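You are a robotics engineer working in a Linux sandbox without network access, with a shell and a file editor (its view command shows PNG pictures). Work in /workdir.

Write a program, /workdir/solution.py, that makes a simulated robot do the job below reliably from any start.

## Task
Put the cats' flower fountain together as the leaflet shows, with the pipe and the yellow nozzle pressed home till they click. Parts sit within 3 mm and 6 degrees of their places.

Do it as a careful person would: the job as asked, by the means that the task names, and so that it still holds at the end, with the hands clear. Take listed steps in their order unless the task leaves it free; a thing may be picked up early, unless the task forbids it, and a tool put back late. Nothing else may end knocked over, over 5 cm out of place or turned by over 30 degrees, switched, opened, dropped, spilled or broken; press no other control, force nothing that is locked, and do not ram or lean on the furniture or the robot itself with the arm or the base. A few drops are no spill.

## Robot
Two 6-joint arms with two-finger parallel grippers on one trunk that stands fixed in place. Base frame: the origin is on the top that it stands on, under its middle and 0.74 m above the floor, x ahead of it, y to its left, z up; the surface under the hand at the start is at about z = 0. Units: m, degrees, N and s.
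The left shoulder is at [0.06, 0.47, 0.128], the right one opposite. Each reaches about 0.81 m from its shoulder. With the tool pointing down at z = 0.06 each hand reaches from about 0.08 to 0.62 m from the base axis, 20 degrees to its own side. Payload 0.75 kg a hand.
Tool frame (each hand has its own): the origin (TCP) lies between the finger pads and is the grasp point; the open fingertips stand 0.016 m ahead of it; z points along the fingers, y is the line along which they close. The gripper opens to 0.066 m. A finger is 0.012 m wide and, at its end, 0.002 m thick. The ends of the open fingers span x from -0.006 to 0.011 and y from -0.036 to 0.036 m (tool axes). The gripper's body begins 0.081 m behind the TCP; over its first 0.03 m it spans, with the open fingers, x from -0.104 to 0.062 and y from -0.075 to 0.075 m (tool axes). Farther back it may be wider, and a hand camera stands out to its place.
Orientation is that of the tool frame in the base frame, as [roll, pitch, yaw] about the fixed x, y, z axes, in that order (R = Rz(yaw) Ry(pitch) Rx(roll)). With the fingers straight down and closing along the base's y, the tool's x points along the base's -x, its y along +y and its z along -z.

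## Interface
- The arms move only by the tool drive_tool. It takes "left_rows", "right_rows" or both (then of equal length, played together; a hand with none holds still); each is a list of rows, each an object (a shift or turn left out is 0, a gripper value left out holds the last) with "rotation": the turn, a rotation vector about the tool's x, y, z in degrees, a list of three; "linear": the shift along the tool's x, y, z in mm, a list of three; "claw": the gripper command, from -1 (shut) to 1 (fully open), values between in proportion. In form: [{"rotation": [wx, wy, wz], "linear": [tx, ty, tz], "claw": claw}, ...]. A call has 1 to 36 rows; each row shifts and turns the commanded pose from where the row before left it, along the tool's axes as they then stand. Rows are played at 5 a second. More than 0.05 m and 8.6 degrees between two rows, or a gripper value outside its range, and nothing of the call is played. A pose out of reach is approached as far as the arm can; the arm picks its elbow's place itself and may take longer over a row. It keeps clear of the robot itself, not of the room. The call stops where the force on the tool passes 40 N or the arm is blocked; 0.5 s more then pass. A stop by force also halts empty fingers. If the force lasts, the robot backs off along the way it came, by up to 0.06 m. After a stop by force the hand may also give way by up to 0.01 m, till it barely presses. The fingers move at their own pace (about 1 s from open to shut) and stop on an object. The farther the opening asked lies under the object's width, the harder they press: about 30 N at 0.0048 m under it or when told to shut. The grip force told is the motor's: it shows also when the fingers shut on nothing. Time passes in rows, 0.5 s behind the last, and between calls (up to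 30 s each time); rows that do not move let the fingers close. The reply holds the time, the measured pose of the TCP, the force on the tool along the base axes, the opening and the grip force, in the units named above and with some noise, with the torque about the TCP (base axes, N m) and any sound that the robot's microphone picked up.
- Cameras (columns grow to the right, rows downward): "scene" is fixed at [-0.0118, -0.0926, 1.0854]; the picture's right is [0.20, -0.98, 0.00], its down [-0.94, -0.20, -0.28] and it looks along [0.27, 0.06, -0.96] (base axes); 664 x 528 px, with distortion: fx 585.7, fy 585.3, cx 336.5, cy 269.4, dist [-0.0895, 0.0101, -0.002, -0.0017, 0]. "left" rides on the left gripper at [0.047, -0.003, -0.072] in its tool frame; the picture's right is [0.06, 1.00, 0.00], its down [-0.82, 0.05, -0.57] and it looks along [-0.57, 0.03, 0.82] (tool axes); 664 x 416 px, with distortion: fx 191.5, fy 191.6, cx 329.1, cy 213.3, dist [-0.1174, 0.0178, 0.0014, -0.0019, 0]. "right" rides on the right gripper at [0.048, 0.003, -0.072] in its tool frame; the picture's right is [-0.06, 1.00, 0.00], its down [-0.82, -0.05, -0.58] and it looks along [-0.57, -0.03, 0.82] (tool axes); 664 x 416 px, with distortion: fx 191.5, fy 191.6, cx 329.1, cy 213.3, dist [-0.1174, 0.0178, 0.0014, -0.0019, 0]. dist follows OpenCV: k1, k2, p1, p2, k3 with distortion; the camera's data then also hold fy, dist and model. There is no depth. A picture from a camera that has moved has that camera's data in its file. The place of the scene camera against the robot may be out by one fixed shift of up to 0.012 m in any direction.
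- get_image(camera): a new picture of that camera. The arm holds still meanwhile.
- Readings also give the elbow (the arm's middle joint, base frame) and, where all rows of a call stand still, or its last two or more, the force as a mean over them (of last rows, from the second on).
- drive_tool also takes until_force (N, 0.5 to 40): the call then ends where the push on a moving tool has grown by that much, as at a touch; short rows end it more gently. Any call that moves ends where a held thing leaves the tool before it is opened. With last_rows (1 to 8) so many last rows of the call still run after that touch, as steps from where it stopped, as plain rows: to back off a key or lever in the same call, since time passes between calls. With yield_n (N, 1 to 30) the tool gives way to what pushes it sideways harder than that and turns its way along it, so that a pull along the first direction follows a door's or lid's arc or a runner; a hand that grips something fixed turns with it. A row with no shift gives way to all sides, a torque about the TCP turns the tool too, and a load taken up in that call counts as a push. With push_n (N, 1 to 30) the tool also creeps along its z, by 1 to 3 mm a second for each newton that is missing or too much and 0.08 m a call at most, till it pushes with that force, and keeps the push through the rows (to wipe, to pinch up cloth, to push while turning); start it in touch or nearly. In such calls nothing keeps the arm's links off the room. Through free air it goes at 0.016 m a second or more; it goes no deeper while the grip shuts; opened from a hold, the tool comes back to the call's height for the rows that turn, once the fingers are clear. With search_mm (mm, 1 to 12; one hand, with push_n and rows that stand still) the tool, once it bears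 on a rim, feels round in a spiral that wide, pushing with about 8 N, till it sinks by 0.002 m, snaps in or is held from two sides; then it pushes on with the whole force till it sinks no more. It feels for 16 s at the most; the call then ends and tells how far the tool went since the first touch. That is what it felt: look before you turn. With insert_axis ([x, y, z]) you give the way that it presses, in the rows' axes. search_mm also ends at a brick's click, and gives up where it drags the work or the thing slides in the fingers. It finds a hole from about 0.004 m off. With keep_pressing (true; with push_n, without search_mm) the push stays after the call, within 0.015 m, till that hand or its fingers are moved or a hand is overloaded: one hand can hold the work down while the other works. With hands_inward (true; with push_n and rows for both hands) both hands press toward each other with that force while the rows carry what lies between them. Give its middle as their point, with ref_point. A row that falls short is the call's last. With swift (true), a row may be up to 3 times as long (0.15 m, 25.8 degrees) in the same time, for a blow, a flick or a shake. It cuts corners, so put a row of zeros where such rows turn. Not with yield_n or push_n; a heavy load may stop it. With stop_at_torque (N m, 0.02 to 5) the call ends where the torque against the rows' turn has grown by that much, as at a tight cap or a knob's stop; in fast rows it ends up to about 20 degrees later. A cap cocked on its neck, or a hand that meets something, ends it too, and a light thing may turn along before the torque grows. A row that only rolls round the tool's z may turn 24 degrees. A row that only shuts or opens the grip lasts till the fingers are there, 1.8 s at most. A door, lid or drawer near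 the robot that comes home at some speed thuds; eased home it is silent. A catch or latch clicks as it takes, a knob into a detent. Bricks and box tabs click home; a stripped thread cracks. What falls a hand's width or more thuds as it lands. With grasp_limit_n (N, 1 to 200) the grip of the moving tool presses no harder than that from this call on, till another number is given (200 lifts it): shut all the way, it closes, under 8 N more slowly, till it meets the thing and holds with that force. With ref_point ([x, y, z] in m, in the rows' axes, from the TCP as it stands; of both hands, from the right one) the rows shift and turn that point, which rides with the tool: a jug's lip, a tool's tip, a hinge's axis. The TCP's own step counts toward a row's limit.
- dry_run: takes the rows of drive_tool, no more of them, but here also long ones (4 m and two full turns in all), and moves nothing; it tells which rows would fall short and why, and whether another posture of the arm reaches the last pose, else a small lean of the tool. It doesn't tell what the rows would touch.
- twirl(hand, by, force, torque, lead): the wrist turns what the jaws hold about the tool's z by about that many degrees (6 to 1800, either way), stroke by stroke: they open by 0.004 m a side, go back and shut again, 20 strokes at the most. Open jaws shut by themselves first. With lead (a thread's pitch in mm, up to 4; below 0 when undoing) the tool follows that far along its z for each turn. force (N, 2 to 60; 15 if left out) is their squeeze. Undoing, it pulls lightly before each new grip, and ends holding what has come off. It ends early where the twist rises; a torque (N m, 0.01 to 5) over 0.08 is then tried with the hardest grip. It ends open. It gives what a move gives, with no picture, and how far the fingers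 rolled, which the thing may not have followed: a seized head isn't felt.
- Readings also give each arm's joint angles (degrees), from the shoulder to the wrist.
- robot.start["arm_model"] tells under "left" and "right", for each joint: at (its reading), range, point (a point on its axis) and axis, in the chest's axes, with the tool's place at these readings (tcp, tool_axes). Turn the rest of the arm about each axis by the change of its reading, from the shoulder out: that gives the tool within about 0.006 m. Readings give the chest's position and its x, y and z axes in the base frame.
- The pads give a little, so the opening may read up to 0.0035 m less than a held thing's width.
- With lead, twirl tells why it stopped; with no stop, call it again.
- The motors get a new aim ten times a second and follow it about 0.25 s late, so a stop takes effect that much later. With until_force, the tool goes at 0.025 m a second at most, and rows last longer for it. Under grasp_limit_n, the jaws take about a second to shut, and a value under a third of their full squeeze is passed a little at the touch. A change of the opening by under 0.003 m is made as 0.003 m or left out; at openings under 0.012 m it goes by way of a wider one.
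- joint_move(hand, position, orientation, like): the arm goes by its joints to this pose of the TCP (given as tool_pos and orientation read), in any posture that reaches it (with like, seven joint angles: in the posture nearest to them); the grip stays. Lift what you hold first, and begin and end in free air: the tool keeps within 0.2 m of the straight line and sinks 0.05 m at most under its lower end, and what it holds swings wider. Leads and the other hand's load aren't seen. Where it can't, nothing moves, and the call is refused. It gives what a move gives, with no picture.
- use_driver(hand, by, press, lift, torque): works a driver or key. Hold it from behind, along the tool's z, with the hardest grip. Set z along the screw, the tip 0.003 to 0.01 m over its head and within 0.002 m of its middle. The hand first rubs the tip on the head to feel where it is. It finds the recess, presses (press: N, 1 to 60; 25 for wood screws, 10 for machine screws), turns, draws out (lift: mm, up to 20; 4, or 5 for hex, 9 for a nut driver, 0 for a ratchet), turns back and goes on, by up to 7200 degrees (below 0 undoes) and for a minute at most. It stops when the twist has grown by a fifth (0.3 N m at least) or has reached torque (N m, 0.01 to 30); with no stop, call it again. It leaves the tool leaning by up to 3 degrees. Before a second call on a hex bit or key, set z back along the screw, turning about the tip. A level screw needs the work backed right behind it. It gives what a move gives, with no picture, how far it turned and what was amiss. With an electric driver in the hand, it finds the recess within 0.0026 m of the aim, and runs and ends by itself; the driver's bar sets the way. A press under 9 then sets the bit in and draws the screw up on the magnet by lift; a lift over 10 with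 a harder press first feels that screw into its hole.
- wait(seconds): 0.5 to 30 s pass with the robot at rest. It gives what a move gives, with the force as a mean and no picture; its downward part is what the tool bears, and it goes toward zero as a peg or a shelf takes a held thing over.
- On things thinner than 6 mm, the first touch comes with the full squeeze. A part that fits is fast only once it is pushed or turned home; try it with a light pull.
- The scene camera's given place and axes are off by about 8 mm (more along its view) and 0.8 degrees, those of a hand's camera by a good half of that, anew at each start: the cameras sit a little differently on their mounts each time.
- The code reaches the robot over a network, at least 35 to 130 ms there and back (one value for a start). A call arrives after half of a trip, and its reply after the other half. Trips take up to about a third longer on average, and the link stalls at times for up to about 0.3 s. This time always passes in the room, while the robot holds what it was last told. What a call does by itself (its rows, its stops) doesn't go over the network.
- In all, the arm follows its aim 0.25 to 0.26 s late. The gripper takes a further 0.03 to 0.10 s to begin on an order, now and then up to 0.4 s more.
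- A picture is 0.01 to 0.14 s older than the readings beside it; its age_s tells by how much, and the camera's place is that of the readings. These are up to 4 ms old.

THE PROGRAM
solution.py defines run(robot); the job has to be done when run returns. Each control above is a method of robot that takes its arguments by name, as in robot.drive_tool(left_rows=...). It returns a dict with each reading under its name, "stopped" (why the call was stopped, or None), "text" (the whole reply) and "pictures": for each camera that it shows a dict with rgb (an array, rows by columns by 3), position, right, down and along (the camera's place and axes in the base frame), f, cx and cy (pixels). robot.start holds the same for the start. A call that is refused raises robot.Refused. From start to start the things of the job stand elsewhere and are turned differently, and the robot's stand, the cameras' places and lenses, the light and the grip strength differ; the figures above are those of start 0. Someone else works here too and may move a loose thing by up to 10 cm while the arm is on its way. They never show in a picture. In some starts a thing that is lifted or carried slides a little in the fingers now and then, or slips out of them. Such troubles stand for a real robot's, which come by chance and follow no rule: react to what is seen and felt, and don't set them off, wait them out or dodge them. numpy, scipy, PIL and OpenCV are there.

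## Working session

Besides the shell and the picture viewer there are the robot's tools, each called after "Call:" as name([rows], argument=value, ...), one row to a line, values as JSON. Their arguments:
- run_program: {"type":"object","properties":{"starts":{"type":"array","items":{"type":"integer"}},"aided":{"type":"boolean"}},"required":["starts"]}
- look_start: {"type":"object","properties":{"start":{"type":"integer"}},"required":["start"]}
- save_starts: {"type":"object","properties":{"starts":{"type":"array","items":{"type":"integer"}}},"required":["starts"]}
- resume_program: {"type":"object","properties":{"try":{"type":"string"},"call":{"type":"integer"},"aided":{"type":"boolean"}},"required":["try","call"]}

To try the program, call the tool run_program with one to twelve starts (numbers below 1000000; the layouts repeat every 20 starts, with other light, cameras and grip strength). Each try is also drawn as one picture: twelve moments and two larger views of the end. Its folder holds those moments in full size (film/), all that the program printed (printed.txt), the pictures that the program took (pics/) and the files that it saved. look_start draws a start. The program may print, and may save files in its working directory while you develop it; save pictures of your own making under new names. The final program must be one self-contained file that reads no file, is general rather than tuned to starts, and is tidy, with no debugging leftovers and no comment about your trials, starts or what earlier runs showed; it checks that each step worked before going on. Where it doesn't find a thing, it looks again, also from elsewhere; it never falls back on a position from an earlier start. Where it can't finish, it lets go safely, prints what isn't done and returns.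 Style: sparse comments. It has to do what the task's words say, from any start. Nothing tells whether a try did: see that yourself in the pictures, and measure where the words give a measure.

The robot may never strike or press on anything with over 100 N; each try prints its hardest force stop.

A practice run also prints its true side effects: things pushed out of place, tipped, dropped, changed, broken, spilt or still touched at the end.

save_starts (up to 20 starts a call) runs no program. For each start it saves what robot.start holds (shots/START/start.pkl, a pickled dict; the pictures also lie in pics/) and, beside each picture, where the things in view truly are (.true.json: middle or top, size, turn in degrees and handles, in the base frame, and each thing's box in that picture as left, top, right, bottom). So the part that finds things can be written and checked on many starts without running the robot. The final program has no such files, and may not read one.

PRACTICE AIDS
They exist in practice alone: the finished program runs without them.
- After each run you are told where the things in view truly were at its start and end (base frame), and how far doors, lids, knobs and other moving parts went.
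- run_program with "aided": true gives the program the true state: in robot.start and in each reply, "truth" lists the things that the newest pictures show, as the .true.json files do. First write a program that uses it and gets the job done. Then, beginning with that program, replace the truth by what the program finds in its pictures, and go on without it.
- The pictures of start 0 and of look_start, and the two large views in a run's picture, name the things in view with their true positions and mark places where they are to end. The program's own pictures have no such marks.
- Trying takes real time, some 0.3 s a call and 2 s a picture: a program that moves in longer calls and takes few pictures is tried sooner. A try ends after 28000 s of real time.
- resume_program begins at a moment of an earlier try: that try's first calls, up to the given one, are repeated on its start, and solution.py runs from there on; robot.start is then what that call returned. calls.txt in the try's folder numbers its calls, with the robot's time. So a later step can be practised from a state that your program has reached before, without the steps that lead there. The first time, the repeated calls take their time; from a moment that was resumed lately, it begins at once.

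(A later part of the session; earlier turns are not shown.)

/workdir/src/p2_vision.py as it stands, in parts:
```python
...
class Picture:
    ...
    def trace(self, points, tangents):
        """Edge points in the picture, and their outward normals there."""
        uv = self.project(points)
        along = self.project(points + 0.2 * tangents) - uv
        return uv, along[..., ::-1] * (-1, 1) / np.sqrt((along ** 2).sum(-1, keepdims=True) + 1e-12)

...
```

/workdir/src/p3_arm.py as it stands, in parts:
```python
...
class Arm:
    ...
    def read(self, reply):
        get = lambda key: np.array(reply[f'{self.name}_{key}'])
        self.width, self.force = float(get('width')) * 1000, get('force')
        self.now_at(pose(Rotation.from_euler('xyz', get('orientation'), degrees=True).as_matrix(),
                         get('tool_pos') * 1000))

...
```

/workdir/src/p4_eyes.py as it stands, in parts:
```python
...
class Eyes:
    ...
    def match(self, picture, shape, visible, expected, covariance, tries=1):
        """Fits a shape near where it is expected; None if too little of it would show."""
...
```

Call:
run_program(starts=[152,153,154,155,156,157,158,159,160,161], aided=true)

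```text
start 152: the program ran to its end; ended at 1065 s after 645 calls; force stops 0; side effects: none; picture: runs/023_start152/film.png
truly, at the start (base frame, m): fountain basin middle [0.284, -0.047, 0.043], turned -112.0 degrees; fountain pump middle [0.271, 0.337, 0.026], turned -89.0 degrees; intake sponge middle [0.272, 0.27, 0.02], turned -89.0 degrees; filter holder middle [0.395, -0.357, 0.019], turned -91.0 degrees; carbon filter middle [0.263, -0.287, 0.017], turned -1.0 degrees; carbon filter middle [0.261, -0.423, 0.017], turned -1.0 degrees; fountain cover middle [0.405, 0.276, 0.019], turned -89.0 degrees; fountain flower middle [0.28, 0.143, 0.014], turned -89.0 degrees; riser pipe middle [0.273, 0.21, 0.054], turned -89.0 degrees; yellow nozzle middle [0.38, 0.135, 0.014], turned -89.0 degrees; flower fountain tray middle [0.358, 0.247, 0.013], turned -89.0 degrees; green shorts middle [0.364, 0.562, 0.036], its own corners (two of the hem, then the upper outer ends) [[0.404, 0.61, 0.005], [0.294, 0.591, 0.005], [0.277, 0.613, 0.03], [0.407, 0.653, 0.009]], the middle of its top edge [0.279, 0.57, 0.049], 19% lying open; flower fountain leaflet middle [0.625, -0.017, 0.133], turned -90.0 degrees; flower fountain tray middle [0.35, -0.356, 0.008], turned -91.0 degrees; clothes basket middle [0.355, 0.56, 0.043], turned -90.0 degrees
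truly, at the end (base frame, m): fountain basin middle [0.284, -0.046, 0.043], turned -112.0 degrees; filter holder middle [0.284, -0.046, 0.068], turned -111.0 degrees; carbon filter middle [0.305, 0.007, 0.07], turned 69.0 degrees; fountain cover middle [0.284, -0.046, 0.093], turned -112.0 degrees; fountain flower middle [0.284, -0.046, 0.116], turned -53.0 degrees; yellow nozzle middle [0.284, -0.046, 0.135], turned -83.0 degrees; green shorts middle [0.364, 0.562, 0.036], its own corners (two of the hem, then the upper outer ends) [[0.404, 0.61, 0.005], [0.294, 0.591, 0.005], [0.277, 0.613, 0.03], [0.407, 0.653, 0.009]], the middle of its top edge [0.279, 0.57, 0.049], 19% lying open; flower fountain tray middle [0.35, -0.356, 0.008], turned -91.0 degrees; clothes basket middle [0.355, 0.56, 0.043], turned -90.0 degrees; flower fountain tray middle [0.358, 0.246, 0.013], turned -89.0 degrees
Trouble with the sponge: the sponge has slipped out of the fingers.
Trouble with the pipe: the pipe has slipped out of the fingers.
Trouble with the flower: the flower has slipped out of the fingers.
The fountain is put together.
calls 645 t 1065.1 cpu 151

start 153: the program ran to its end; ended at 1048 s after 583 calls; force stops 0; side effects: none; picture: runs/023_start153/film.png
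truly, at the start (base frame, m): fountain basin middle [0.346, -0.062, 0.043], turned 172.0 degrees; fountain pump middle [0.265, 0.304, 0.026], turned -92.0 degrees; intake sponge middle [0.263, 0.237, 0.02], turned -92.0 degrees; filter holder middle [0.395, -0.39, 0.019], turned -94.0 degrees; carbon filter middle [0.267, -0.313, 0.017], turned -4.0 degrees; carbon filter middle [0.258, -0.448, 0.017], turned -4.0 degrees; fountain cover middle [0.396, 0.234, 0.019], turned -92.0 degrees; fountain flower middle [0.262, 0.11, 0.014], turned -92.0 degrees; riser pipe middle [0.26, 0.177, 0.054], turned -92.0 degrees; yellow nozzle middle [0.362, 0.095, 0.014], turned -92.0 degrees; flower fountain tray middle [0.346, 0.208, 0.013], turned -92.0 degrees; green shorts middle [0.364, 0.512, 0.036], its own corners (two of the hem, then the upper outer ends) [[0.404, 0.56, 0.005], [0.294, 0.541, 0.005], [0.277, 0.563, 0.03], [0.407, 0.603, 0.009]], the middle of its top edge [0.279, 0.52, 0.049], 19% lying open; clothes basket middle [0.355, 0.51, 0.043], turned -90.0 degrees; flower fountain leaflet middle [0.628, -0.084, 0.133], turned -90.0 degrees; flower fountain tray middle [0.35, -0.387, 0.008], turned -94.0 degrees
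truly, at the end (base frame, m): fountain basin middle [0.346, -0.062, 0.043], turned 172.0 degrees; filter holder middle [0.347, -0.063, 0.068], turned -8.0 degrees; carbon filter middle [0.291, -0.055, 0.07], turned -8.0 degrees; fountain cover middle [0.347, -0.063, 0.093], turned -8.0 degrees; fountain flower middle [0.346, -0.062, 0.116], turned -10.0 degrees; yellow nozzle middle [0.346, -0.062, 0.135], turned -15.0 degrees; green shorts middle [0.364, 0.512, 0.036], its own corners (two of the hem, then the upper outer ends) [[0.404, 0.56, 0.005], [0.294, 0.541, 0.005], [0.277, 0.563, 0.03], [0.407, 0.603, 0.009]], the middle of its top edge [0.279, 0.52, 0.049], 19% lying open; clothes basket middle [0.355, 0.51, 0.043], turned -90.0 degrees; flower fountain tray middle [0.35, -0.387, 0.008], turned -94.0 degrees; flower fountain tray middle [0.346, 0.208, 0.013], turned -92.0 degrees
Trouble with the pump: the pump has slipped out of the fingers.
Trouble with the sponge: the sponge has slipped out of the fingers.
Trouble with the pipe: the pipe has slipped out of the fingers.
Trouble with the nozzle: the nozzle has slipped out of the fingers.
The fountain is put together.
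calls 583 t 1048.1 cpu 153

start 154: the program ran to its end; ended at 575 s after 239 calls; force stops 0; side effects: none; picture: runs/023_start154/film.png
truly, at the start (base frame, m): fountain basin middle [0.4, -0.072, 0.043], turned -179.0 degrees; fountain pump middle [0.247, 0.338, 0.026], turned -87.0 degrees; intake sponge middle [0.251, 0.271, 0.02], turned -87.0 degrees; filter holder middle [0.396, -0.354, 0.019], turned -97.0 degrees; carbon filter middle [0.272, -0.27, 0.017], turned -7.0 degrees; carbon filter middle [0.255, -0.405, 0.017], turned -7.0 degrees; fountain cover middle [0.383, 0.281, 0.019], turned -87.0 degrees; fountain flower middle [0.262, 0.144, 0.014], turned -87.0 degrees; riser pipe middle [0.254, 0.211, 0.054], turned -87.0 degrees; yellow nozzle middle [0.363, 0.139, 0.014], turned -87.0 degrees; flower fountain tray middle [0.337, 0.25, 0.013], turned -87.0 degrees; flower fountain leaflet middle [0.625, -0.04, 0.133], turned -90.0 degrees; flower fountain tray middle [0.351, -0.348, 0.008], turned -97.0 degrees; green shorts middle [0.365, 0.562, 0.036], its own corners (two of the hem, then the upper outer ends) [[0.404, 0.61, 0.005], [0.294, 0.59, 0.005], [0.277, 0.613, 0.03], [0.407, 0.653, 0.009]], the middle of its top edge [0.279, 0.57, 0.049], 19% lying open; clothes basket middle [0.355, 0.56, 0.043], turned -90.0 degrees
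truly, at the end (base frame, m): fountain basin middle [0.4, -0.073, 0.043], turned -179.0 degrees; fountain pump middle [0.182, 0.028, 0.021], turned -146.0 degrees; intake sponge middle [0.251, 0.271, 0.02], turned -87.0 degrees; filter holder middle [0.396, -0.354, 0.019], turned -97.0 degrees; carbon filter middle [0.272, -0.27, 0.017], turned -7.0 degrees; carbon filter middle [0.255, -0.405, 0.017], turned -7.0 degrees; fountain cover middle [0.383, 0.281, 0.019], turned -87.0 degrees; fountain flower middle [0.308, 0.127, 0.02], turned -162.0 degrees; riser pipe middle [0.254, 0.211, 0.054], turned -87.0 degrees; yellow nozzle middle [0.362, 0.139, 0.014], turned -87.0 degrees; green shorts middle [0.365, 0.562, 0.036], its own corners (two of the hem, then the upper outer ends) [[0.404, 0.61, 0.005], [0.294, 0.59, 0.005], [0.277, 0.613, 0.03], [0.407, 0.653, 0.009]], the middle of its top edge [0.279, 0.57, 0.049], 19% lying open; clothes basket middle [0.355, 0.56, 0.043], turned -90.0 degrees; flower fountain tray middle [0.351, -0.348, 0.008], turned -97.0 degrees; flower fountain tray middle [0.337, 0.25, 0.013], turned -87.0 degrees
Trouble with the pump: the pump has slipped out of the fingers.
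Trouble with the pump: no hand can take the pump to its place.
Trouble with the pump: no hand can take the pump to its place.
Trouble with the pump: no hand can take the pump to its place.
Trouble with the pump: no hand can take the pump to its place.
Trouble with the pump: the pump is not where it was.
Trouble with the pump: the pump is not where it was.
Stopped: the pump would not go into its place. Not in place: pump, sponge, pipe, holder, filter, filter, cover, flower, nozzle
calls 239 t 575.1 cpu 176

start 155: the program ran to its end; ended at 624 s after 287 calls; force stops 0; side effects: none; picture: runs/023_start155/film.png
truly, at the start (base frame, m): fountain basin middle [0.37, -0.1, 0.043], turned 3.0 degrees; fountain pump middle [0.262, 0.274, 0.026], turned -90.0 degrees; intake sponge middle [0.262, 0.207, 0.02], turned -90.0 degrees; filter holder middle [0.394, -0.381, 0.019], turned -91.0 degrees; carbon filter middle [0.263, -0.31, 0.017], turned -1.0 degrees; carbon filter middle [0.26, -0.446, 0.017], turned -1.0 degrees; fountain cover middle [0.395, 0.21, 0.019], turned -90.0 degrees; fountain flower middle [0.267, 0.08, 0.014], turned -90.0 degrees; riser pipe middle [0.262, 0.147, 0.054], turned -90.0 degrees; yellow nozzle middle [0.367, 0.07, 0.014], turned -90.0 degrees; flower fountain tray middle [0.347, 0.182, 0.013], turned -90.0 degrees; flower fountain leaflet middle [0.619, -0.168, 0.133], turned -91.0 degrees; flower fountain tray middle [0.349, -0.38, 0.008], turned -91.0 degrees; green shorts middle [0.365, 0.462, 0.036], its own corners (two of the hem, then the upper outer ends) [[0.404, 0.51, 0.005], [0.294, 0.49, 0.005], [0.277, 0.513, 0.03], [0.407, 0.553, 0.009]], the middle of its top edge [0.279, 0.47,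 0.049], 19% lying open; clothes basket middle [0.355, 0.46, 0.043], turned -90.0 degrees
truly, at the end (base frame, m): fountain basin middle [0.371, -0.097, 0.043], turned 4.0 degrees; fountain pump middle [0.379, -0.097, 0.027], turned 5.0 degrees; intake sponge middle [0.418, -0.093, 0.021], turned -176.0 degrees; filter holder middle [0.394, -0.381, 0.019], turned -91.0 degrees; carbon filter middle [0.263, -0.31, 0.017], turned -1.0 degrees; carbon filter middle [0.26, -0.446, 0.017], turned -1.0 degrees; fountain cover middle [0.395, 0.21, 0.019], turned -90.0 degrees; fountain flower middle [0.267, 0.08, 0.014], turned -90.0 degrees; riser pipe middle [0.353, 0.063, 0.017], turned -37.0 degrees; yellow nozzle middle [0.374, 0.071, 0.014], turned -89.0 degrees; green shorts middle [0.365, 0.462, 0.036], its own corners (two of the hem, then the upper outer ends) [[0.404, 0.51, 0.005], [0.294, 0.49, 0.005], [0.277, 0.513, 0.03], [0.407, 0.553, 0.009]], the middle of its top edge [0.279, 0.47, 0.049], 19% lying open; clothes basket middle [0.355, 0.46, 0.043], turned -90.0 degrees; flower fountain tray middle [0.349, -0.38, 0.008], turned -91.0 degrees; flower fountain tray middle [0.347, 0.182, 0.013], turned -90.0 degrees; flower fountain leaflet middle [0.619, -0.168, 0.133], turned -91.0 degrees
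Trouble with the pump: the pump has slipped out of the fingers.
Trouble with the sponge: the sponge has slipped out of the fingers.
Trouble with the pipe: the pipe has slipped out of the fingers.
Trouble with the pipe: no hand can take the pipe to its place.
Trouble with the pipe: no hand can take the pipe to its place.
Trouble with the pipe: no hand can take the pipe to its place.
Trouble with the pipe: no hand can take the pipe to its place.
Trouble with the pipe: no hand can take the pipe to its place.
Trouble with the pipe: no hand can take the pipe to its place.
Trouble with the pipe: no hand can take the pipe to its place.
Trouble with the pipe: no hand can take the pipe to its place.
Trouble with the pipe: no hand can take the pipe to its place.
Trouble with the pipe: no hand can take the pipe to its place.
Trouble with the pipe: no hand can take the pipe to its place.
Stopped: the pipe would not go into its place. Not in place: pipe, holder, filter, filter, cover, flower, nozzle
calls 287 t 624.2 cpu 131

start 156: the program ran to its end; ended at 1087 s after 667 calls; force stops 0; side effects: none; picture: runs/023_start156/film.png
truly, at the start (base frame, m): fountain basin middle [0.339, -0.035, 0.043], turned -170.0 degrees; fountain pump middle [0.268, 0.366, 0.026], turned -88.0 degrees; intake sponge middle [0.27, 0.299, 0.02], turned -88.0 degrees; filter holder middle [0.402, -0.3, 0.019], turned -91.0 degrees; carbon filter middle [0.27, -0.23, 0.017], turned -1.0 degrees; carbon filter middle [0.268, -0.366, 0.017], turned -1.0 degrees; fountain cover middle [0.403, 0.308, 0.019], turned -88.0 degrees; fountain flower middle [0.28, 0.173, 0.014], turned -88.0 degrees; riser pipe middle [0.272, 0.24, 0.054], turned -88.0 degrees; yellow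 nozzle middle [0.38, 0.167, 0.014], turned -88.0 degrees; flower fountain tray middle [0.356, 0.278, 0.013], turned -88.0 degrees; flower fountain tray middle [0.357, -0.299, 0.008], turned -91.0 degrees; flower fountain leaflet middle [0.625, -0.04, 0.133], turned -90.0 degrees
truly, at the end (base frame, m): fountain basin middle [0.339, -0.035, 0.043], turned -170.0 degrees; filter holder middle [0.34, -0.036, 0.068], turned -170.0 degrees; carbon filter middle [0.285, -0.045, 0.07], turned -170.0 degrees; fountain cover middle [0.34, -0.036, 0.093], turned -170.0 degrees; fountain flower middle [0.339, -0.036, 0.116], turned -170.0 degrees; yellow nozzle middle [0.34, -0.036, 0.135], turned -79.0 degrees; green shorts middle [0.365, 0.562, 0.036], its own corners (two of the hem, then the upper outer ends) [[0.404, 0.61, 0.005], [0.294, 0.59, 0.005], [0.277, 0.613, 0.03], [0.407, 0.653, 0.009]], the middle of its top edge [0.279, 0.57, 0.049], 19% lying open; clothes basket middle [0.355, 0.56, 0.043], turned -90.0 degrees; flower fountain tray middle [0.357, -0.299, 0.008], turned -91.0 degrees; flower fountain tray middle [0.356, 0.278, 0.013], turned -88.0 degrees
Trouble with the holder: the holder has slipped out of the fingers.
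Trouble with the filter: the filter has slipped out of the fingers.
Trouble with the filter: the filter has slipped out of the fingers.
Trouble with the flower: the flower has slipped out of the fingers.
Trouble with the nozzle: the nozzle has slipped out of the fingers.
The fountain is put together.
calls 667 t 1086.9 cpu 143

start 157: the program ran to its end; ended at 2086 s after 1088 calls; force stops 0; side effects: none; picture: runs/023_start157/film.png
truly, at the start (base frame, m): fountain basin middle [0.403, -0.041, 0.043], turned 172.0 degrees; fountain pump middle [0.27, 0.307, 0.026], turned -90.0 degrees; intake sponge middle [0.27, 0.24, 0.02], turned -90.0 degrees; filter holder middle [0.392, -0.326, 0.019], turned -87.0 degrees; carbon filter middle [0.255, -0.266, 0.017], turned 3.0 degrees; carbon filter middle [0.263, -0.401, 0.017], turned 3.0 degrees; fountain cover middle [0.403, 0.243, 0.019], turned -90.0 degrees; fountain flower middle [0.275, 0.113, 0.014], turned -90.0 degrees; riser pipe middle [0.27, 0.18, 0.054], turned -90.0 degrees; yellow nozzle middle [0.375, 0.103, 0.014], turned -90.0 degrees; flower fountain tray middle [0.355, 0.215, 0.013], turned -90.0 degrees; flower fountain leaflet middle [0.625, -0.09, 0.133], turned -90.0 degrees; green shorts middle [0.365, 0.512, 0.036], its own corners (two of the hem, then the upper outer ends) [[0.404, 0.56, 0.005], [0.294, 0.54, 0.005], [0.277, 0.563, 0.03], [0.407, 0.603, 0.009]], the middle of its top edge [0.279, 0.52, 0.049], 19% lying open; flower fountain tray middle [0.347, -0.328, 0.008], turned -87.0 degrees; clothes basket middle [0.355, 0.51, 0.043], turned -90.0 degrees
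truly, at the end (base frame, m): fountain basin middle [0.403, -0.041, 0.043], turned 172.0 degrees; filter holder middle [0.403, -0.04, 0.068], turned -8.0 degrees; carbon filter middle [0.347, -0.033, 0.07], turned 172.0 degrees; fountain cover middle [0.402, -0.04, 0.093], turned -8.0 degrees; fountain flower middle [0.403, -0.041, 0.116], turned -8.0 degrees; yellow nozzle middle [0.403, -0.041, 0.135], turned -48.0 degrees; green shorts middle [0.365, 0.512, 0.036], its own corners (two of the hem, then the upper outer ends) [[0.404, 0.56, 0.005], [0.294, 0.54, 0.005], [0.277, 0.563, 0.03], [0.407, 0.603, 0.009]], the middle of its top edge [0.279, 0.52, 0.049], 19% lying open; clothes basket middle [0.355, 0.51, 0.043], turned -90.0 degrees; flower fountain tray middle [0.347, -0.328, 0.008], turned -87.0 degrees; flower fountain tray middle [0.356, 0.214, 0.013], turned -90.0 degrees
Trouble with the pump: the pump has slipped out of the fingers.
Trouble with the sponge: the sponge has slipped out of the fingers.
Trouble with the sponge: the sponge is nowhere to be seen.
Trouble with the sponge: the sponge is nowhere to be seen.
Trouble with the sponge: the sponge is nowhere to be seen.
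Trouble with the sponge: the sponge is nowhere to be seen.
Trouble with the sponge: the sponge is nowhere to be seen.
Trouble with the sponge: the sponge is nowhere to be seen.
Trouble with the sponge: the sponge is nowhere to be seen.
Trouble with the sponge: the sponge is nowhere to be seen.
Trouble with the pipe: the pipe has slipped out of the fingers.
Trouble with the filter: the filter is not where it was.
The fountain is put together.
calls 1088 t 2085.7 cpu 318

start 158: the program ran to its end; ended at 1672 s after 1099 calls; force stops 0; side effects: none; picture: runs/023_start158/film.png
truly, at the start (base frame, m): fountain basin middle [0.367, -0.108, 0.043], turned -20.0 degrees; fountain pump middle [0.272, 0.282, 0.026], turned -92.0 degrees; intake sponge middle [0.269, 0.215, 0.02], turned -92.0 degrees; filter holder middle [0.391, -0.432, 0.019], turned -82.0 degrees; carbon filter middle [0.249, -0.383, 0.017], turned 8.0 degrees; carbon filter middle [0.268, -0.517, 0.017], turned 8.0 degrees; fountain cover middle [0.402, 0.213, 0.019], turned -92.0 degrees; fountain flower middle [0.268, 0.088, 0.014], turned -92.0 degrees; riser pipe middle [0.266, 0.155, 0.054], turned -92.0 degrees; yellow nozzle middle [0.368, 0.074, 0.014], turned -92.0 degrees; flower fountain tray middle [0.353, 0.187, 0.013], turned -92.0 degrees; flower fountain leaflet middle [0.625, -0.09, 0.133], turned -90.0 degrees; green shorts middle [0.365, 0.512, 0.036], its own corners (two of the hem, then the upper outer ends) [[0.404, 0.56, 0.005], [0.294, 0.54, 0.005], [0.277, 0.563, 0.03], [0.407, 0.603, 0.009]], the middle of its top edge [0.279, 0.52, 0.049], 19% lying open; flower fountain tray middle [0.346, -0.438, 0.008], turned -82.0 degrees; clothes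 basket middle [0.355, 0.51, 0.043], turned -90.0 degrees
truly, at the end (base frame, m): fountain basin middle [0.262, -0.159, 0.043], turned -12.0 degrees; filter holder middle [0.262, -0.159, 0.068], turned -12.0 degrees; carbon filter middle [0.318, -0.17, 0.07], turned -12.0 degrees; carbon filter middle [0.208, -0.147, 0.07], turned -12.0 degrees; fountain cover middle [0.262, -0.159, 0.093], turned 168.0 degrees; fountain flower middle [0.262, -0.159, 0.116], turned -74.0 degrees; riser pipe middle [0.263, -0.159, 0.085], turned 137.0 degrees; yellow nozzle middle [0.368, 0.074, 0.014], turned -92.0 degrees; green shorts middle [0.365, 0.512, 0.036], its own corners (two of the hem, then the upper outer ends) [[0.404, 0.56, 0.005], [0.294, 0.54, 0.005], [0.277, 0.563, 0.03], [0.407, 0.603, 0.009]], the middle of its top edge [0.279, 0.52, 0.049], 19% lying open; clothes basket middle [0.355, 0.51, 0.043], turned -90.0 degrees; flower fountain tray middle [0.346, -0.438, 0.008], turned -82.0 degrees; flower fountain tray middle [0.353, 0.187, 0.013], turned -92.0 degrees
Trouble with the pump: the basin is not where it was.
Trouble with the holder: the holder has slipped out of the fingers.
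Trouble with the filter: the filter has slipped out of the fingers.
Trouble with the cover: the cover has slipped out of the fingers.
Trouble with the flower: the flower has slipped out of the fingers.
Stopped: the flower would not go into its place. Not in place: flower, nozzle
calls 1099 t 1672.2 cpu 216

start 159: the program ran to its end; ended at 496 s after 166 calls; force stops 0; side effects: none; picture: runs/023_start159/film.png
truly, at the start (base frame, m): fountain basin middle [0.3, -0.031, 0.043], turned 29.0 degrees; fountain pump middle [0.27, 0.357, 0.026], turned -90.0 degrees; intake sponge middle [0.27, 0.29, 0.02], turned -90.0 degrees; filter holder middle [0.4, -0.345, 0.019], turned -90.0 degrees; carbon filter middle [0.267, -0.277, 0.017], turned 0.0 degrees; carbon filter middle [0.267, -0.413, 0.017], turned 0.0 degrees; fountain cover middle [0.403, 0.293, 0.019], turned -90.0 degrees; fountain flower middle [0.275, 0.163, 0.014], turned -90.0 degrees; riser pipe middle [0.27, 0.23, 0.054], turned -90.0 degrees; yellow nozzle middle [0.375, 0.153, 0.014], turned -90.0 degrees; flower fountain tray middle [0.355, 0.265, 0.013], turned -90.0 degrees; green shorts middle [0.365, 0.562, 0.036], its own corners (two of the hem, then the upper outer ends) [[0.404, 0.61, 0.005], [0.294, 0.59, 0.005], [0.277, 0.613, 0.03], [0.407, 0.653, 0.009]], the middle of its top edge [0.279, 0.57, 0.049], 19% lying open; clothes basket middle [0.355, 0.56, 0.043], turned -90.0 degrees; flower fountain leaflet middle [0.618, -0.072, 0.133], turned -91.0 degrees; flower fountain tray middle [0.355, -0.345, 0.008], turned -90.0 degrees
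truly, at the end (base frame, m): fountain basin middle [0.3, -0.031, 0.043], turned 29.0 degrees; fountain pump middle [0.294, 0.282, 0.022], turned -57.0 degrees; intake sponge middle [0.272, 0.347, 0.016], turned -27.0 degrees; filter holder middle [0.4, -0.345, 0.019], turned -90.0 degrees; carbon filter middle [0.267, -0.277, 0.017], turned 0.0 degrees; carbon filter middle [0.267, -0.413, 0.017], turned 0.0 degrees; fountain cover middle [0.404, 0.293, 0.019], turned -90.0 degrees; fountain flower middle [0.275, 0.163, 0.014], turned -90.0 degrees; riser pipe middle [0.269, 0.229, 0.054], turned -123.0 degrees; yellow nozzle middle [0.375, 0.153, 0.014], turned -90.0 degrees; green shorts middle [0.365, 0.562, 0.036], its own corners (two of the hem, then the upper outer ends) [[0.404, 0.61, 0.005], [0.294, 0.59, 0.005], [0.277, 0.613, 0.03], [0.407, 0.653, 0.009]], the middle of its top edge [0.279, 0.57, 0.049], 19% lying open; clothes basket middle [0.355, 0.56, 0.043], turned -90.0 degrees; flower fountain tray middle [0.355, -0.345, 0.008], turned -90.0 degrees; flower fountain tray middle [0.355, 0.265, 0.013], turned -90.0 degrees
Trouble with the pump: the pump has slipped out of the fingers.
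Trouble with the pump: the pump has slipped out of the fingers.
Trouble with the pump: the pump is not where it was.
Trouble with the pump: no hand can take the pump to its place.
Trouble with the pump: no hand can take the pump to its place.
Trouble with the pump: no hand can take the pump to its place.
Trouble with the pump: no hand can take the pump to its place.
Trouble with the pump: no hand can take the pump to its place.
Trouble with the pump: no hand can take the pump to its place.
Trouble with the pump: no hand can take the pump to its place.
Trouble with the pump: no hand can take the pump to its place.
Trouble with the pump: no hand can take the pump to its place.
Stopped: the pump would not go into its place. Not in place: pump, sponge, pipe, holder, filter, filter, cover, flower, nozzle
calls 166 t 496.3 cpu 228

start 160: the program ran to its end; ended at 791 s after 486 calls; force stops 0; side effects: none; picture: runs/023_start160/film.png
truly, at the start (base frame, m): fountain basin middle [0.378, -0.045, 0.043], turned 136.0 degrees; fountain pump middle [0.248, 0.338, 0.026], turned -88.0 degrees; intake sponge middle [0.25, 0.271, 0.02], turned -88.0 degrees; filter holder middle [0.392, -0.378, 0.019], turned -96.0 degrees; carbon filter middle [0.268, -0.295, 0.017], turned -6.0 degrees; carbon filter middle [0.253, -0.431, 0.017], turned -6.0 degrees; fountain cover middle [0.383, 0.279, 0.019], turned -88.0 degrees; fountain flower middle [0.26, 0.144, 0.014], turned -88.0 degrees; riser pipe middle [0.252, 0.211, 0.054], turned -88.0 degrees; yellow nozzle middle [0.36, 0.138, 0.014], turned -88.0 degrees; flower fountain tray middle [0.336, 0.249, 0.013], turned -88.0 degrees; flower fountain leaflet middle [0.623, -0.028, 0.133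], turned -90.0 degrees; flower fountain tray middle [0.348, -0.373, 0.008], turned -96.0 degrees; green shorts middle [0.365, 0.562, 0.036], its own corners (two of the hem, then the upper outer ends) [[0.404, 0.61, 0.005], [0.294, 0.59, 0.005], [0.277, 0.613, 0.03], [0.407, 0.653, 0.009]], the middle of its top edge [0.279, 0.57, 0.049], 19% lying open; clothes basket middle [0.355, 0.56, 0.043], turned -90.0 degrees
truly, at the end (base frame, m): fountain basin middle [0.378, -0.045, 0.043], turned 136.0 degrees; filter holder middle [0.38, -0.045, 0.068], turned -44.0 degrees; carbon filter middle [0.339, -0.005, 0.07], turned -44.0 degrees; fountain cover middle [0.379, -0.045, 0.093], turned -44.0 degrees; fountain flower middle [0.379, -0.045, 0.116], turned 16.0 degrees; yellow nozzle middle [0.379, -0.045, 0.135], turned -16.0 degrees; green shorts middle [0.365, 0.562, 0.036], its own corners (two of the hem, then the upper outer ends) [[0.404, 0.61, 0.005], [0.294, 0.59, 0.005], [0.277, 0.613, 0.03], [0.407, 0.653, 0.009]], the middle of its top edge [0.279, 0.57, 0.049], 19% lying open; flower fountain tray middle [0.348, -0.373, 0.008], turned -96.0 degrees; clothes basket middle [0.355, 0.56, 0.043], turned -90.0 degrees; flower fountain tray middle [0.336, 0.249, 0.013], turned -88.0 degrees
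Trouble with the holder: the holder has slipped out of the fingers.
Trouble with the filter: the filter has slipped out of the fingers.
Trouble with the flower: the flower is not where it was.
The fountain is put together.
calls 486 t 790.8 cpu 97

start 161: the program ran to its end; ended at 2086 s after 978 calls; force stops 0; side effects: none; picture: runs/023_start161/film.png
truly, at the start (base frame, m): fountain basin middle [0.28, -0.03, 0.043], turned -154.0 degrees; fountain pump middle [0.259, 0.356, 0.026], turned -90.0 degrees; intake sponge middle [0.259, 0.289, 0.02], turned -90.0 degrees; filter holder middle [0.391, -0.375, 0.019], turned -83.0 degrees; carbon filter middle [0.25, -0.325, 0.017], turned 7.0 degrees; carbon filter middle [0.268, -0.46, 0.017], turned 7.0 degrees; fountain cover middle [0.392, 0.292, 0.019], turned -90.0 degrees; fountain flower middle [0.263, 0.162, 0.014], turned -90.0 degrees; riser pipe middle [0.258, 0.229, 0.054], turned -90.0 degrees; yellow nozzle middle [0.363, 0.152, 0.014], turned -90.0 degrees; flower fountain tray middle [0.344, 0.264, 0.013], turned -90.0 degrees; flower fountain leaflet middle [0.614, 0.025, 0.133], turned -93.0 degrees; flower fountain tray middle [0.346, -0.381, 0.008], turned -83.0 degrees
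truly, at the end (base frame, m): fountain basin middle [0.28, -0.03, 0.043], turned -154.0 degrees; fountain pump middle [0.273, -0.034, 0.027], turned 26.0 degrees; intake sponge middle [0.045, 0.216, 0.011], turned -116.0 degrees; filter holder middle [0.391, -0.375, 0.019], turned -83.0 degrees; carbon filter middle [0.25, -0.325, 0.017], turned 7.0 degrees; carbon filter middle [0.268, -0.46, 0.017], turned 7.0 degrees; fountain cover middle [0.392, 0.292, 0.019], turned -90.0 degrees; fountain flower middle [0.264, 0.162, 0.014], turned -89.0 degrees; riser pipe middle [0.258, 0.229, 0.054], turned -90.0 degrees; yellow nozzle middle [0.363, 0.152, 0.014], turned -90.0 degrees; green shorts middle [0.365, 0.562, 0.036], its own corners (two of the hem, then the upper outer ends) [[0.404, 0.61, 0.005], [0.294, 0.59, 0.005], [0.277, 0.613, 0.03], [0.407, 0.653, 0.009]], the middle of its top edge [0.279, 0.57, 0.049], 19% lying open; flower fountain tray middle [0.346, -0.381, 0.008], turned -83.0 degrees; clothes basket middle [0.355, 0.56, 0.043], turned -90.0 degrees; flower fountain tray middle [0.344, 0.264, 0.013], turned -90.0 degrees
Trouble with the pump: the pump has slipped out of the fingers.
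Trouble with the pump: the pump has slipped out of the fingers.
Trouble with the sponge: the sponge has slipped out of the fingers.
Trouble with the sponge: the sponge is nowhere to be seen.
Trouble with the sponge: the sponge is nowhere to be seen.
Trouble with the sponge: the sponge is nowhere to be seen.
Trouble with the sponge: the sponge is nowhere to be seen.
Trouble with the sponge: the sponge is nowhere to be seen.
Trouble with the sponge: the sponge is nowhere to be seen.
Trouble with the sponge: the sponge is nowhere to be seen.
Trouble with the sponge: the sponge is nowhere to be seen.
Trouble with the sponge: the sponge is nowhere to be seen.
Trouble with the sponge: the sponge is nowhere to be seen.
Trouble with the sponge: the sponge is nowhere to be seen.
Stopped: the sponge would not go into its place. Not in place: sponge, pipe, holder, filter, filter, cover, flower, nozzle
calls 978 t 2086.1 cpu 538
```

```bash
cd /workdir && python3 dev/sum.py '023_start158' | cut -c1-1500; grep -n "== seated flower" -B3 -A6 runs/023_start158/trace.txt | sed -E 's/ (pum|spo|fil|noz|hol)[:!][0-9./*]+(\([^)]*\))?//g' | grep -v "^[0-9]*-#[0-9]* t" | head -40 | cut -c1-210
```

```text
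158: |pum@27 DOWN |pum@51 T72<the basin is not where it was> |pum@72 ADRIFT72... i |spo@97 DOWN |spo@122... i |pip@159..... i snap(21.1) |hol@212 DROP thud(1.2) T233<der has slipped out of the fingers> |hol@233 RECOVER233 cT.. i |fil@300..... i |fil@337 DROP T355<ter has slipped out of the fingers> |fil@355 RECOVER355 cT.... i |cov@398 STOP411 T411<ver has slipped out of the fingers> |cov@411 RECOVER411 cT... i.. i |flo@488 DROP thud(2.0) T507<wer has slipped out of the fingers> |flo@507 RECOVER507 cT. i.... i.. i..... i UNSEATED605 |flo@605. i UNSEATED652 |flo@652. i UNSEATED702 |flo@702... i UNSEATED754 |flo@754. i UNSEATED803 |flo@803... i UNSEATED853 |flo@853. i UNSEATED901 |flo@901.. i UNSEATED950 |flo@950. i UNSEATED998 |flo@998. i UNSEATED1048 |flo@1048... i UNSEATED1098 end 1099
846-#598 LEFT pip:0.64/31/2.4(4.7 3.9 0.3 y0.0 t1/0) cov:0.93/163/1.3 flo:0.78/40/3.9(4.0 1.7 -5.6 y-0.1 t1/180)
848-#600 LEFT pip:0.63/31/0.9(4.7 3.8 0.2 y0.0 t1/0) cov:0.98/165/0.8 flo:0.91/37/2.3(3.9 2.2 -5.7 y0.0 t1/180)
849:== seated flower [pic,pic] call 600
852-#603 RIGHT pip!0.40/30/0.4(4.6 3.7 0.3 y0.0 t1/0) cov:0.99/177/1.3 flo:0.83/52/1.3(3.7 2.3 -5.5 y0.0 t1/180)
854-#605 RIGHT bas:0.85/20/1.7(4.8 4.1 -0.7 y0.7 t0/0) pip!0.37/30/0.1(4.6 3.7 0.3 y0.0 t1/0) cov:0.99/196/0.9 flo:0.75/41/1.0(3.7 2.5 -5.4 y-0.0 t1/180)
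855-== seated -> False
--
906-#645 RIGHT pip:0.86/31/0.5(4.3 2.2 0.1 y0.0 t0/0) cov:0.99/188/0.3 flo:0.91/56/0.8(3.7 2.0 -5.7 y1.1 t1/180)
908-#647 RIGHT pip:0.93/31/0.9(4.3 2.2 0.1 y0.0 t0/0) cov:0.99/195/1.1 flo:0.89/56/0.9(3.7 1.9 -5.6 y1.1 t1/180)
909:== seated flower [pic,pic] call 647
912-#650 RIGHT pip!0.46/30/0.6(4.3 2.1 0.1 y0.0 t0/0) cov:1.00/211/1.2 flo:0.88/48/0.9(3.7 1.8 -5.5 y1.1 t1/180)
914-#652 RIGHT bas:0.83/19/0.4(4.3 3.2 -0.8 y1.2 t0/0) pip!0.44/30/0.5(4.3 2.1 0.1 y0.0 t0/0) cov:0.99/208/0.8 flo:0.88/40/0.8(3.7 1.8 -5.3 y1.1 t0/180)
915-== seated -> False
--
969-#695 RIGHT pip:0.88/31/0.9(3.3 2.1 0.1 y0.0 t0/0) cov:0.99/190/1.1 flo:0.95/55/1.2(3.7 2.5 -5.4 y0.3 t1/180)
971-#697 RIGHT pip:0.95/31/0.8(3.3 2.1 0.1 y0.0 t0/0) cov:0.99/196/0.6 flo:0.93/55/0.8(3.7 2.6 -5.5 y0.3 t1/180)
972:== seated flower [pic,pic] call 697
975-#700 RIGHT pip!0.47/30/0.3(3.3 2.1 0.1 y0.0 t0/0) cov:0.99/210/1.0 flo:0.89/49/0.7(3.7 2.6 -5.4 y0.3 t0/180)
977-#702 RIGHT bas:0.84/19/0.4(4.1 3.1 -0.8 y1.3 t0/0) pip!0.45/30/0.4(3.3 2.1 0.1 y0.0 t0/0) cov:1.00/208/0.7 flo:0.89/39/1.0(3.7 2.6 -5.3 y0.3 t0/180)
978-== seated -> False
--
1036-#747 RIGHT pip:0.82/31/0.7(3.3 2.1 0.1 y0.0 t0/0) cov:0.99/189/1.2 flo:0.93/56/0.8(3.6 2.6 -5.6 y0.1 t1/180)
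1038-#749 RIGHT pip:0.83/31/0.3(3.3 2.1 0.1 y0.0 t0/0) cov:0.99/193/1.5 flo:0.88/56/1.1(3.5 2.5 -5.6 y0.1 t1/180)
1039:== seated flower [pic,pic] call 749
1042-#752 RIGHT pip!0.47/30/0.4(3.4 2.1 0.1 y0.0 t0/0) cov:1.00/210/1.3 flo:0.90/48/1.2(3.5 2.5 -5.4 y0.2 t1/180)
1044-#754 RIGHT bas:0.80/19/0.6(4.1 3.0 -0.8 y1.3 t0/0) pip!0.54/30/0.4(3.4 2.1 0.1 y0.0 t0/0) cov:0.99/208/1.1 flo:0.91/39/0.8(3.5 2.5 -5.2 y0.2 t0/180)
1045-== seated -> False
--
1098-#796 RIGHT pip:0.90/31/0.2(3.3 2.1 0.1 y0.0 t0/0) cov:0.99/189/1.1 flo:0.90/55/1.1(3.0 2.7 -5.3 y0.2 t0/180)
1100-#798 RIGHT pip:0.91/31/0.4(3.4 2.1 0.1 y0.0 t0/0) cov:0.99/193/0.8 flo:0.89/55/0.6(3.1 2.7 -5.4 y0.2 t1/180)
1101:== seated flower [pic,pic] call 798
1104-#801 RIGHT pip!0.53/30/0.6(3.4 2.1 0.1 y0.0 t0/0) cov:1.00/212/1.0 flo:0.90/49/0.8(3.1 2.7 -5.3 y0.2 t1/180)
1106-#803 RIGHT bas:0.75/19/0.4(4.1 2.9 -0.8 y1.3 t0/0) pip!0.46/30/0.2(3.3 2.0 0.1 y0.0 t0/0) cov:0.98/210/1.2 flo:0.86/41/0.7(3.1 2.7 -5.2 y0.2 t1/180)
1107-== seated -> False
--
1163-#846 RIGHT pip:0.92/31/0.3(3.3 2.0 0.1 y0.0 t1/0) cov:0.99/188/1.0 flo:0.94/57/1.2(3.0 2.6 -5.5 y1.1 t1/180)
1165-#848 RIGHT pip:0.81/31/0.1(3.3 2.0 0.1 y0.0 t1/0) cov:0.99/194/0.9 flo:0.93/56/1.0(2.9 2.5 -5.4 y1.0 t1/180)
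1166:== seated flower [pic,pic] call 848
1169-#851 RIGHT pip!0.51/30/0.2(3.3 2.0 0.1 y0.0 t1/0) cov:1.00/210/1.3 flo:0.87/48/0.9(2.9 2.5 -5.4 y0.9 t1/180)
1171-#853 RIGHT bas:0.75/19/0.5(4.0 2.8 -0.8 y1.3 t1/0) pip!0.47/30/0.2(3.3 2.0 0.1 y0.0 t1/0) cov:0.99/211/0.8 flo:0.89/41/0.7(2.9 2.5 -5.3 y1.0 t1/180)
```

```bash
cd /workdir && python3 - <<'E'
import glob,re
tot=0
for f in sorted(glob.glob('runs/0*/trace.txt')):
    t=open(f).read().split('\n'); full=any('== advance nozzle' in l for l in t); tot+=sum('== fetch' in l for l in t)
    for i,l in enumerate(t):
        if 'left the tool' in l and l.startswith('#') and not any('INJECT DROP' in x or 'left the tool' in x for x in t[max(0,i-8):i]):
            part=[x for x in t[:i] if x.startswith('== advance ') and '->' not in x][-1:]
            prev=[x for x in t[:i] if re.match(r'#\d+ t',x)][-1]
            nxt=[x for x in t[i:i+14] if 'TRUE' in x][:1]
            print(f[5:17],part and part[0].split()[2],re.sub(r' +',' ',prev)[:45],'->',re.sub(r' +',' ',l)[:60],nxt and nxt[0].split('TRUE')[1])
print(tot,'fetches')
E
```

```text
013_start114 pipe #460 t932.2 l 5 [394.8 -49.4 68.7] F [ 4.3 -5 -> #461 t933.6 l 5 [383.5 -37.0 32.3] F [ 3.6 -3.9 2.5] w0.0 st []
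013_start117 pipe #190 t384.5 l 5 [397.5 -32.9 76.9] F [-1.7 2. -> #191 t386.2 l 5 [390.4 -23.6 54.1] F [ 1.0 -1.6 0.9] w0.0 st []
018_start121 holder #299 t537.7 r 7 [ 394.1 -380.0 58.0] F [-0.1  -> #301 t540.2 r 9 [ 395.4 -380.1 145.1] F [ 1.0 0.5 -0.3] w0.0  ([0.391, -0.377, 0.019], 0)
018_start123 holder #187 t318.9 r 3 grip [ 394.7 -374.3 34.8] F [ -> #188 t321.4 r 8 [ 395.6 -373.0 59.9] F [-1.8 0.9 -0.4] w0.0   ([0.394, -0.375, 0.019], 0)
018_start124 filter #312 t524.4 r 20 [ 323.1 -162.0 175.4] F [-4. -> #314 t528.2 r 11 [ 320.8 -165.1 119.9] F [-3.5 -3.7 -0.1] w0  ([0.323, -0.167, 0.07], 0)
022_start144 cover #437 t763.6 l 8 [ 390.7 226.0 53.2] F [ 0.4 0 -> #439 t766.1 l 9 [ 390.2 226.5 139.6] F [-3.0 1.0 -1.1] w0.0   ([0.397, 0.226, 0.019], 0)
022_start147 pump #38 t65.2 l 3 grip [ 230.1 443.7 34.3] F [-1. -> #39 t67.0 l 7 [ 231.4 444.9 61.4] F [-0.5 1.9 -0.2] w18.5 st []
023_start158 cover #410 t686.4 l 3 grip [ 397.2 220.6 31.0] F [  -> #411 t688.6 l 8 [ 396.8 220.3 56.7] F [-1.7 0.8 0.0] w0.0 st  ([0.402, 0.212, 0.019], 0)
023_start159 pump #63 t135.7 l 7 [ 305.5 256.9 44.9] F [-0.3 0. -> #65 t138.2 l 8 [ 305.3 256.3 119.9] F [ 0.4 -0.6 0.5] w0.0 s  ([0.301, 0.282, 0.03], 96)
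023_start160 holder #160 t267.6 r 7 [ 392.4 -377.0 57.6] F [-1.4  -> #162 t270.0 r 9 [ 392.1 -379.3 154.9] F [-2.2 -1.4 0.3] w0.0  ([0.391, -0.38, 0.019], 0)
023_start161 pump #115 t219.4 l 8 [ 147.1 183.4 50.4] F [-0.4 - -> #117 t222.2 l 8 [ 147.4 184.7 151.3] F [ 0.0 -2.0 1.5] w0.0   ([0.133, 0.164, 0.017], 90)
625 fetches
```

```bash
cd /workdir && for s in 154 155 159; do python3 dev/sum.py 023_start$s | cut -c1-420; grep -E "^== plan .* ->|^== plan ->|judge|== confirm ->" runs/023_start$s/trace.txt | cut -c1-110 | uniq | head -0; done; ls runs/023_start154/film | head -20; python3 - <<'E'
import cv2,numpy as np,glob
ims=[]
for s in (154,155,159):
    fs=sorted(glob.glob(f'/workdir/runs/023_start{s}/o*.jpg')); fs=[f for f in fs if cv2.imread(f).shape[0]==560]
    ims.append(np.hstack([cv2.imread(f)[:480,100:900] for f in fs[-4:-2]]))
cv2.imwrite('/tmp/a.png',np.vstack(ims))
E
```

```text
154: |pum@27 DOWN DROP T44<ump has slipped out of the fingers> |pum@44 RECOVER44 cT T53<and can take the pump to its place> |pum@53 RECOVER53 cT T62<and can take the pump to its place> |pum@62 RECOVER62 cT T71<and can take the pump to its place> |pum@71 RECOVER71 cT T80<and can take the pump to its place> |pum@80 RECOVER80 cT DOWN |pum@115 DOWN |pum@140 DOWN |pum@165 T169<the pump is not where it was> |pum@169 RECOVE
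155: |pum@27 DOWN DROP T46<ump has slipped out of the fingers> |pum@46 RECOVER46 cT.... i.... i feel |spo@104 DOWN DROP thud(3.2) T126<nge has slipped out of the fingers> |spo@126 RECOVER126 cT DOWN |spo@164 DOWN |spo@192. i |pip@228 DROP thud(-1.7) T250<ipe has slipped out of the fingers> |pip@250 RECOVER250 cT T277<and can take the pipe to its place> |pip@277 T277<and can take the pipe to its place> |pip@277 T277<a
159: |pum@25 DROP T42<ump has slipped out of the fingers> |pum@42 RECOVER42 cT STOP65 T66<ump has slipped out of the fingers> |pum@66 RECOVER66 cT T84<the pump is not where it was> |pum@84 RECOVER84 cT T93<and can take the pump to its place> |pum@93 RECOVER93 cT T102<and can take the pump to its place> |pum@102 RECOVER102 cT T111<and can take the pump to its place> |pum@111 RECOVER111 cT T120<and can take the pump to
00_0s.png
01_19s.png
02_43s.png
03_65s.png
04_89s.png
05_122s.png
06_175s.png
07_228s.png
08_277s.png
09_357s.png
10_505s.png
11_575s.png
```

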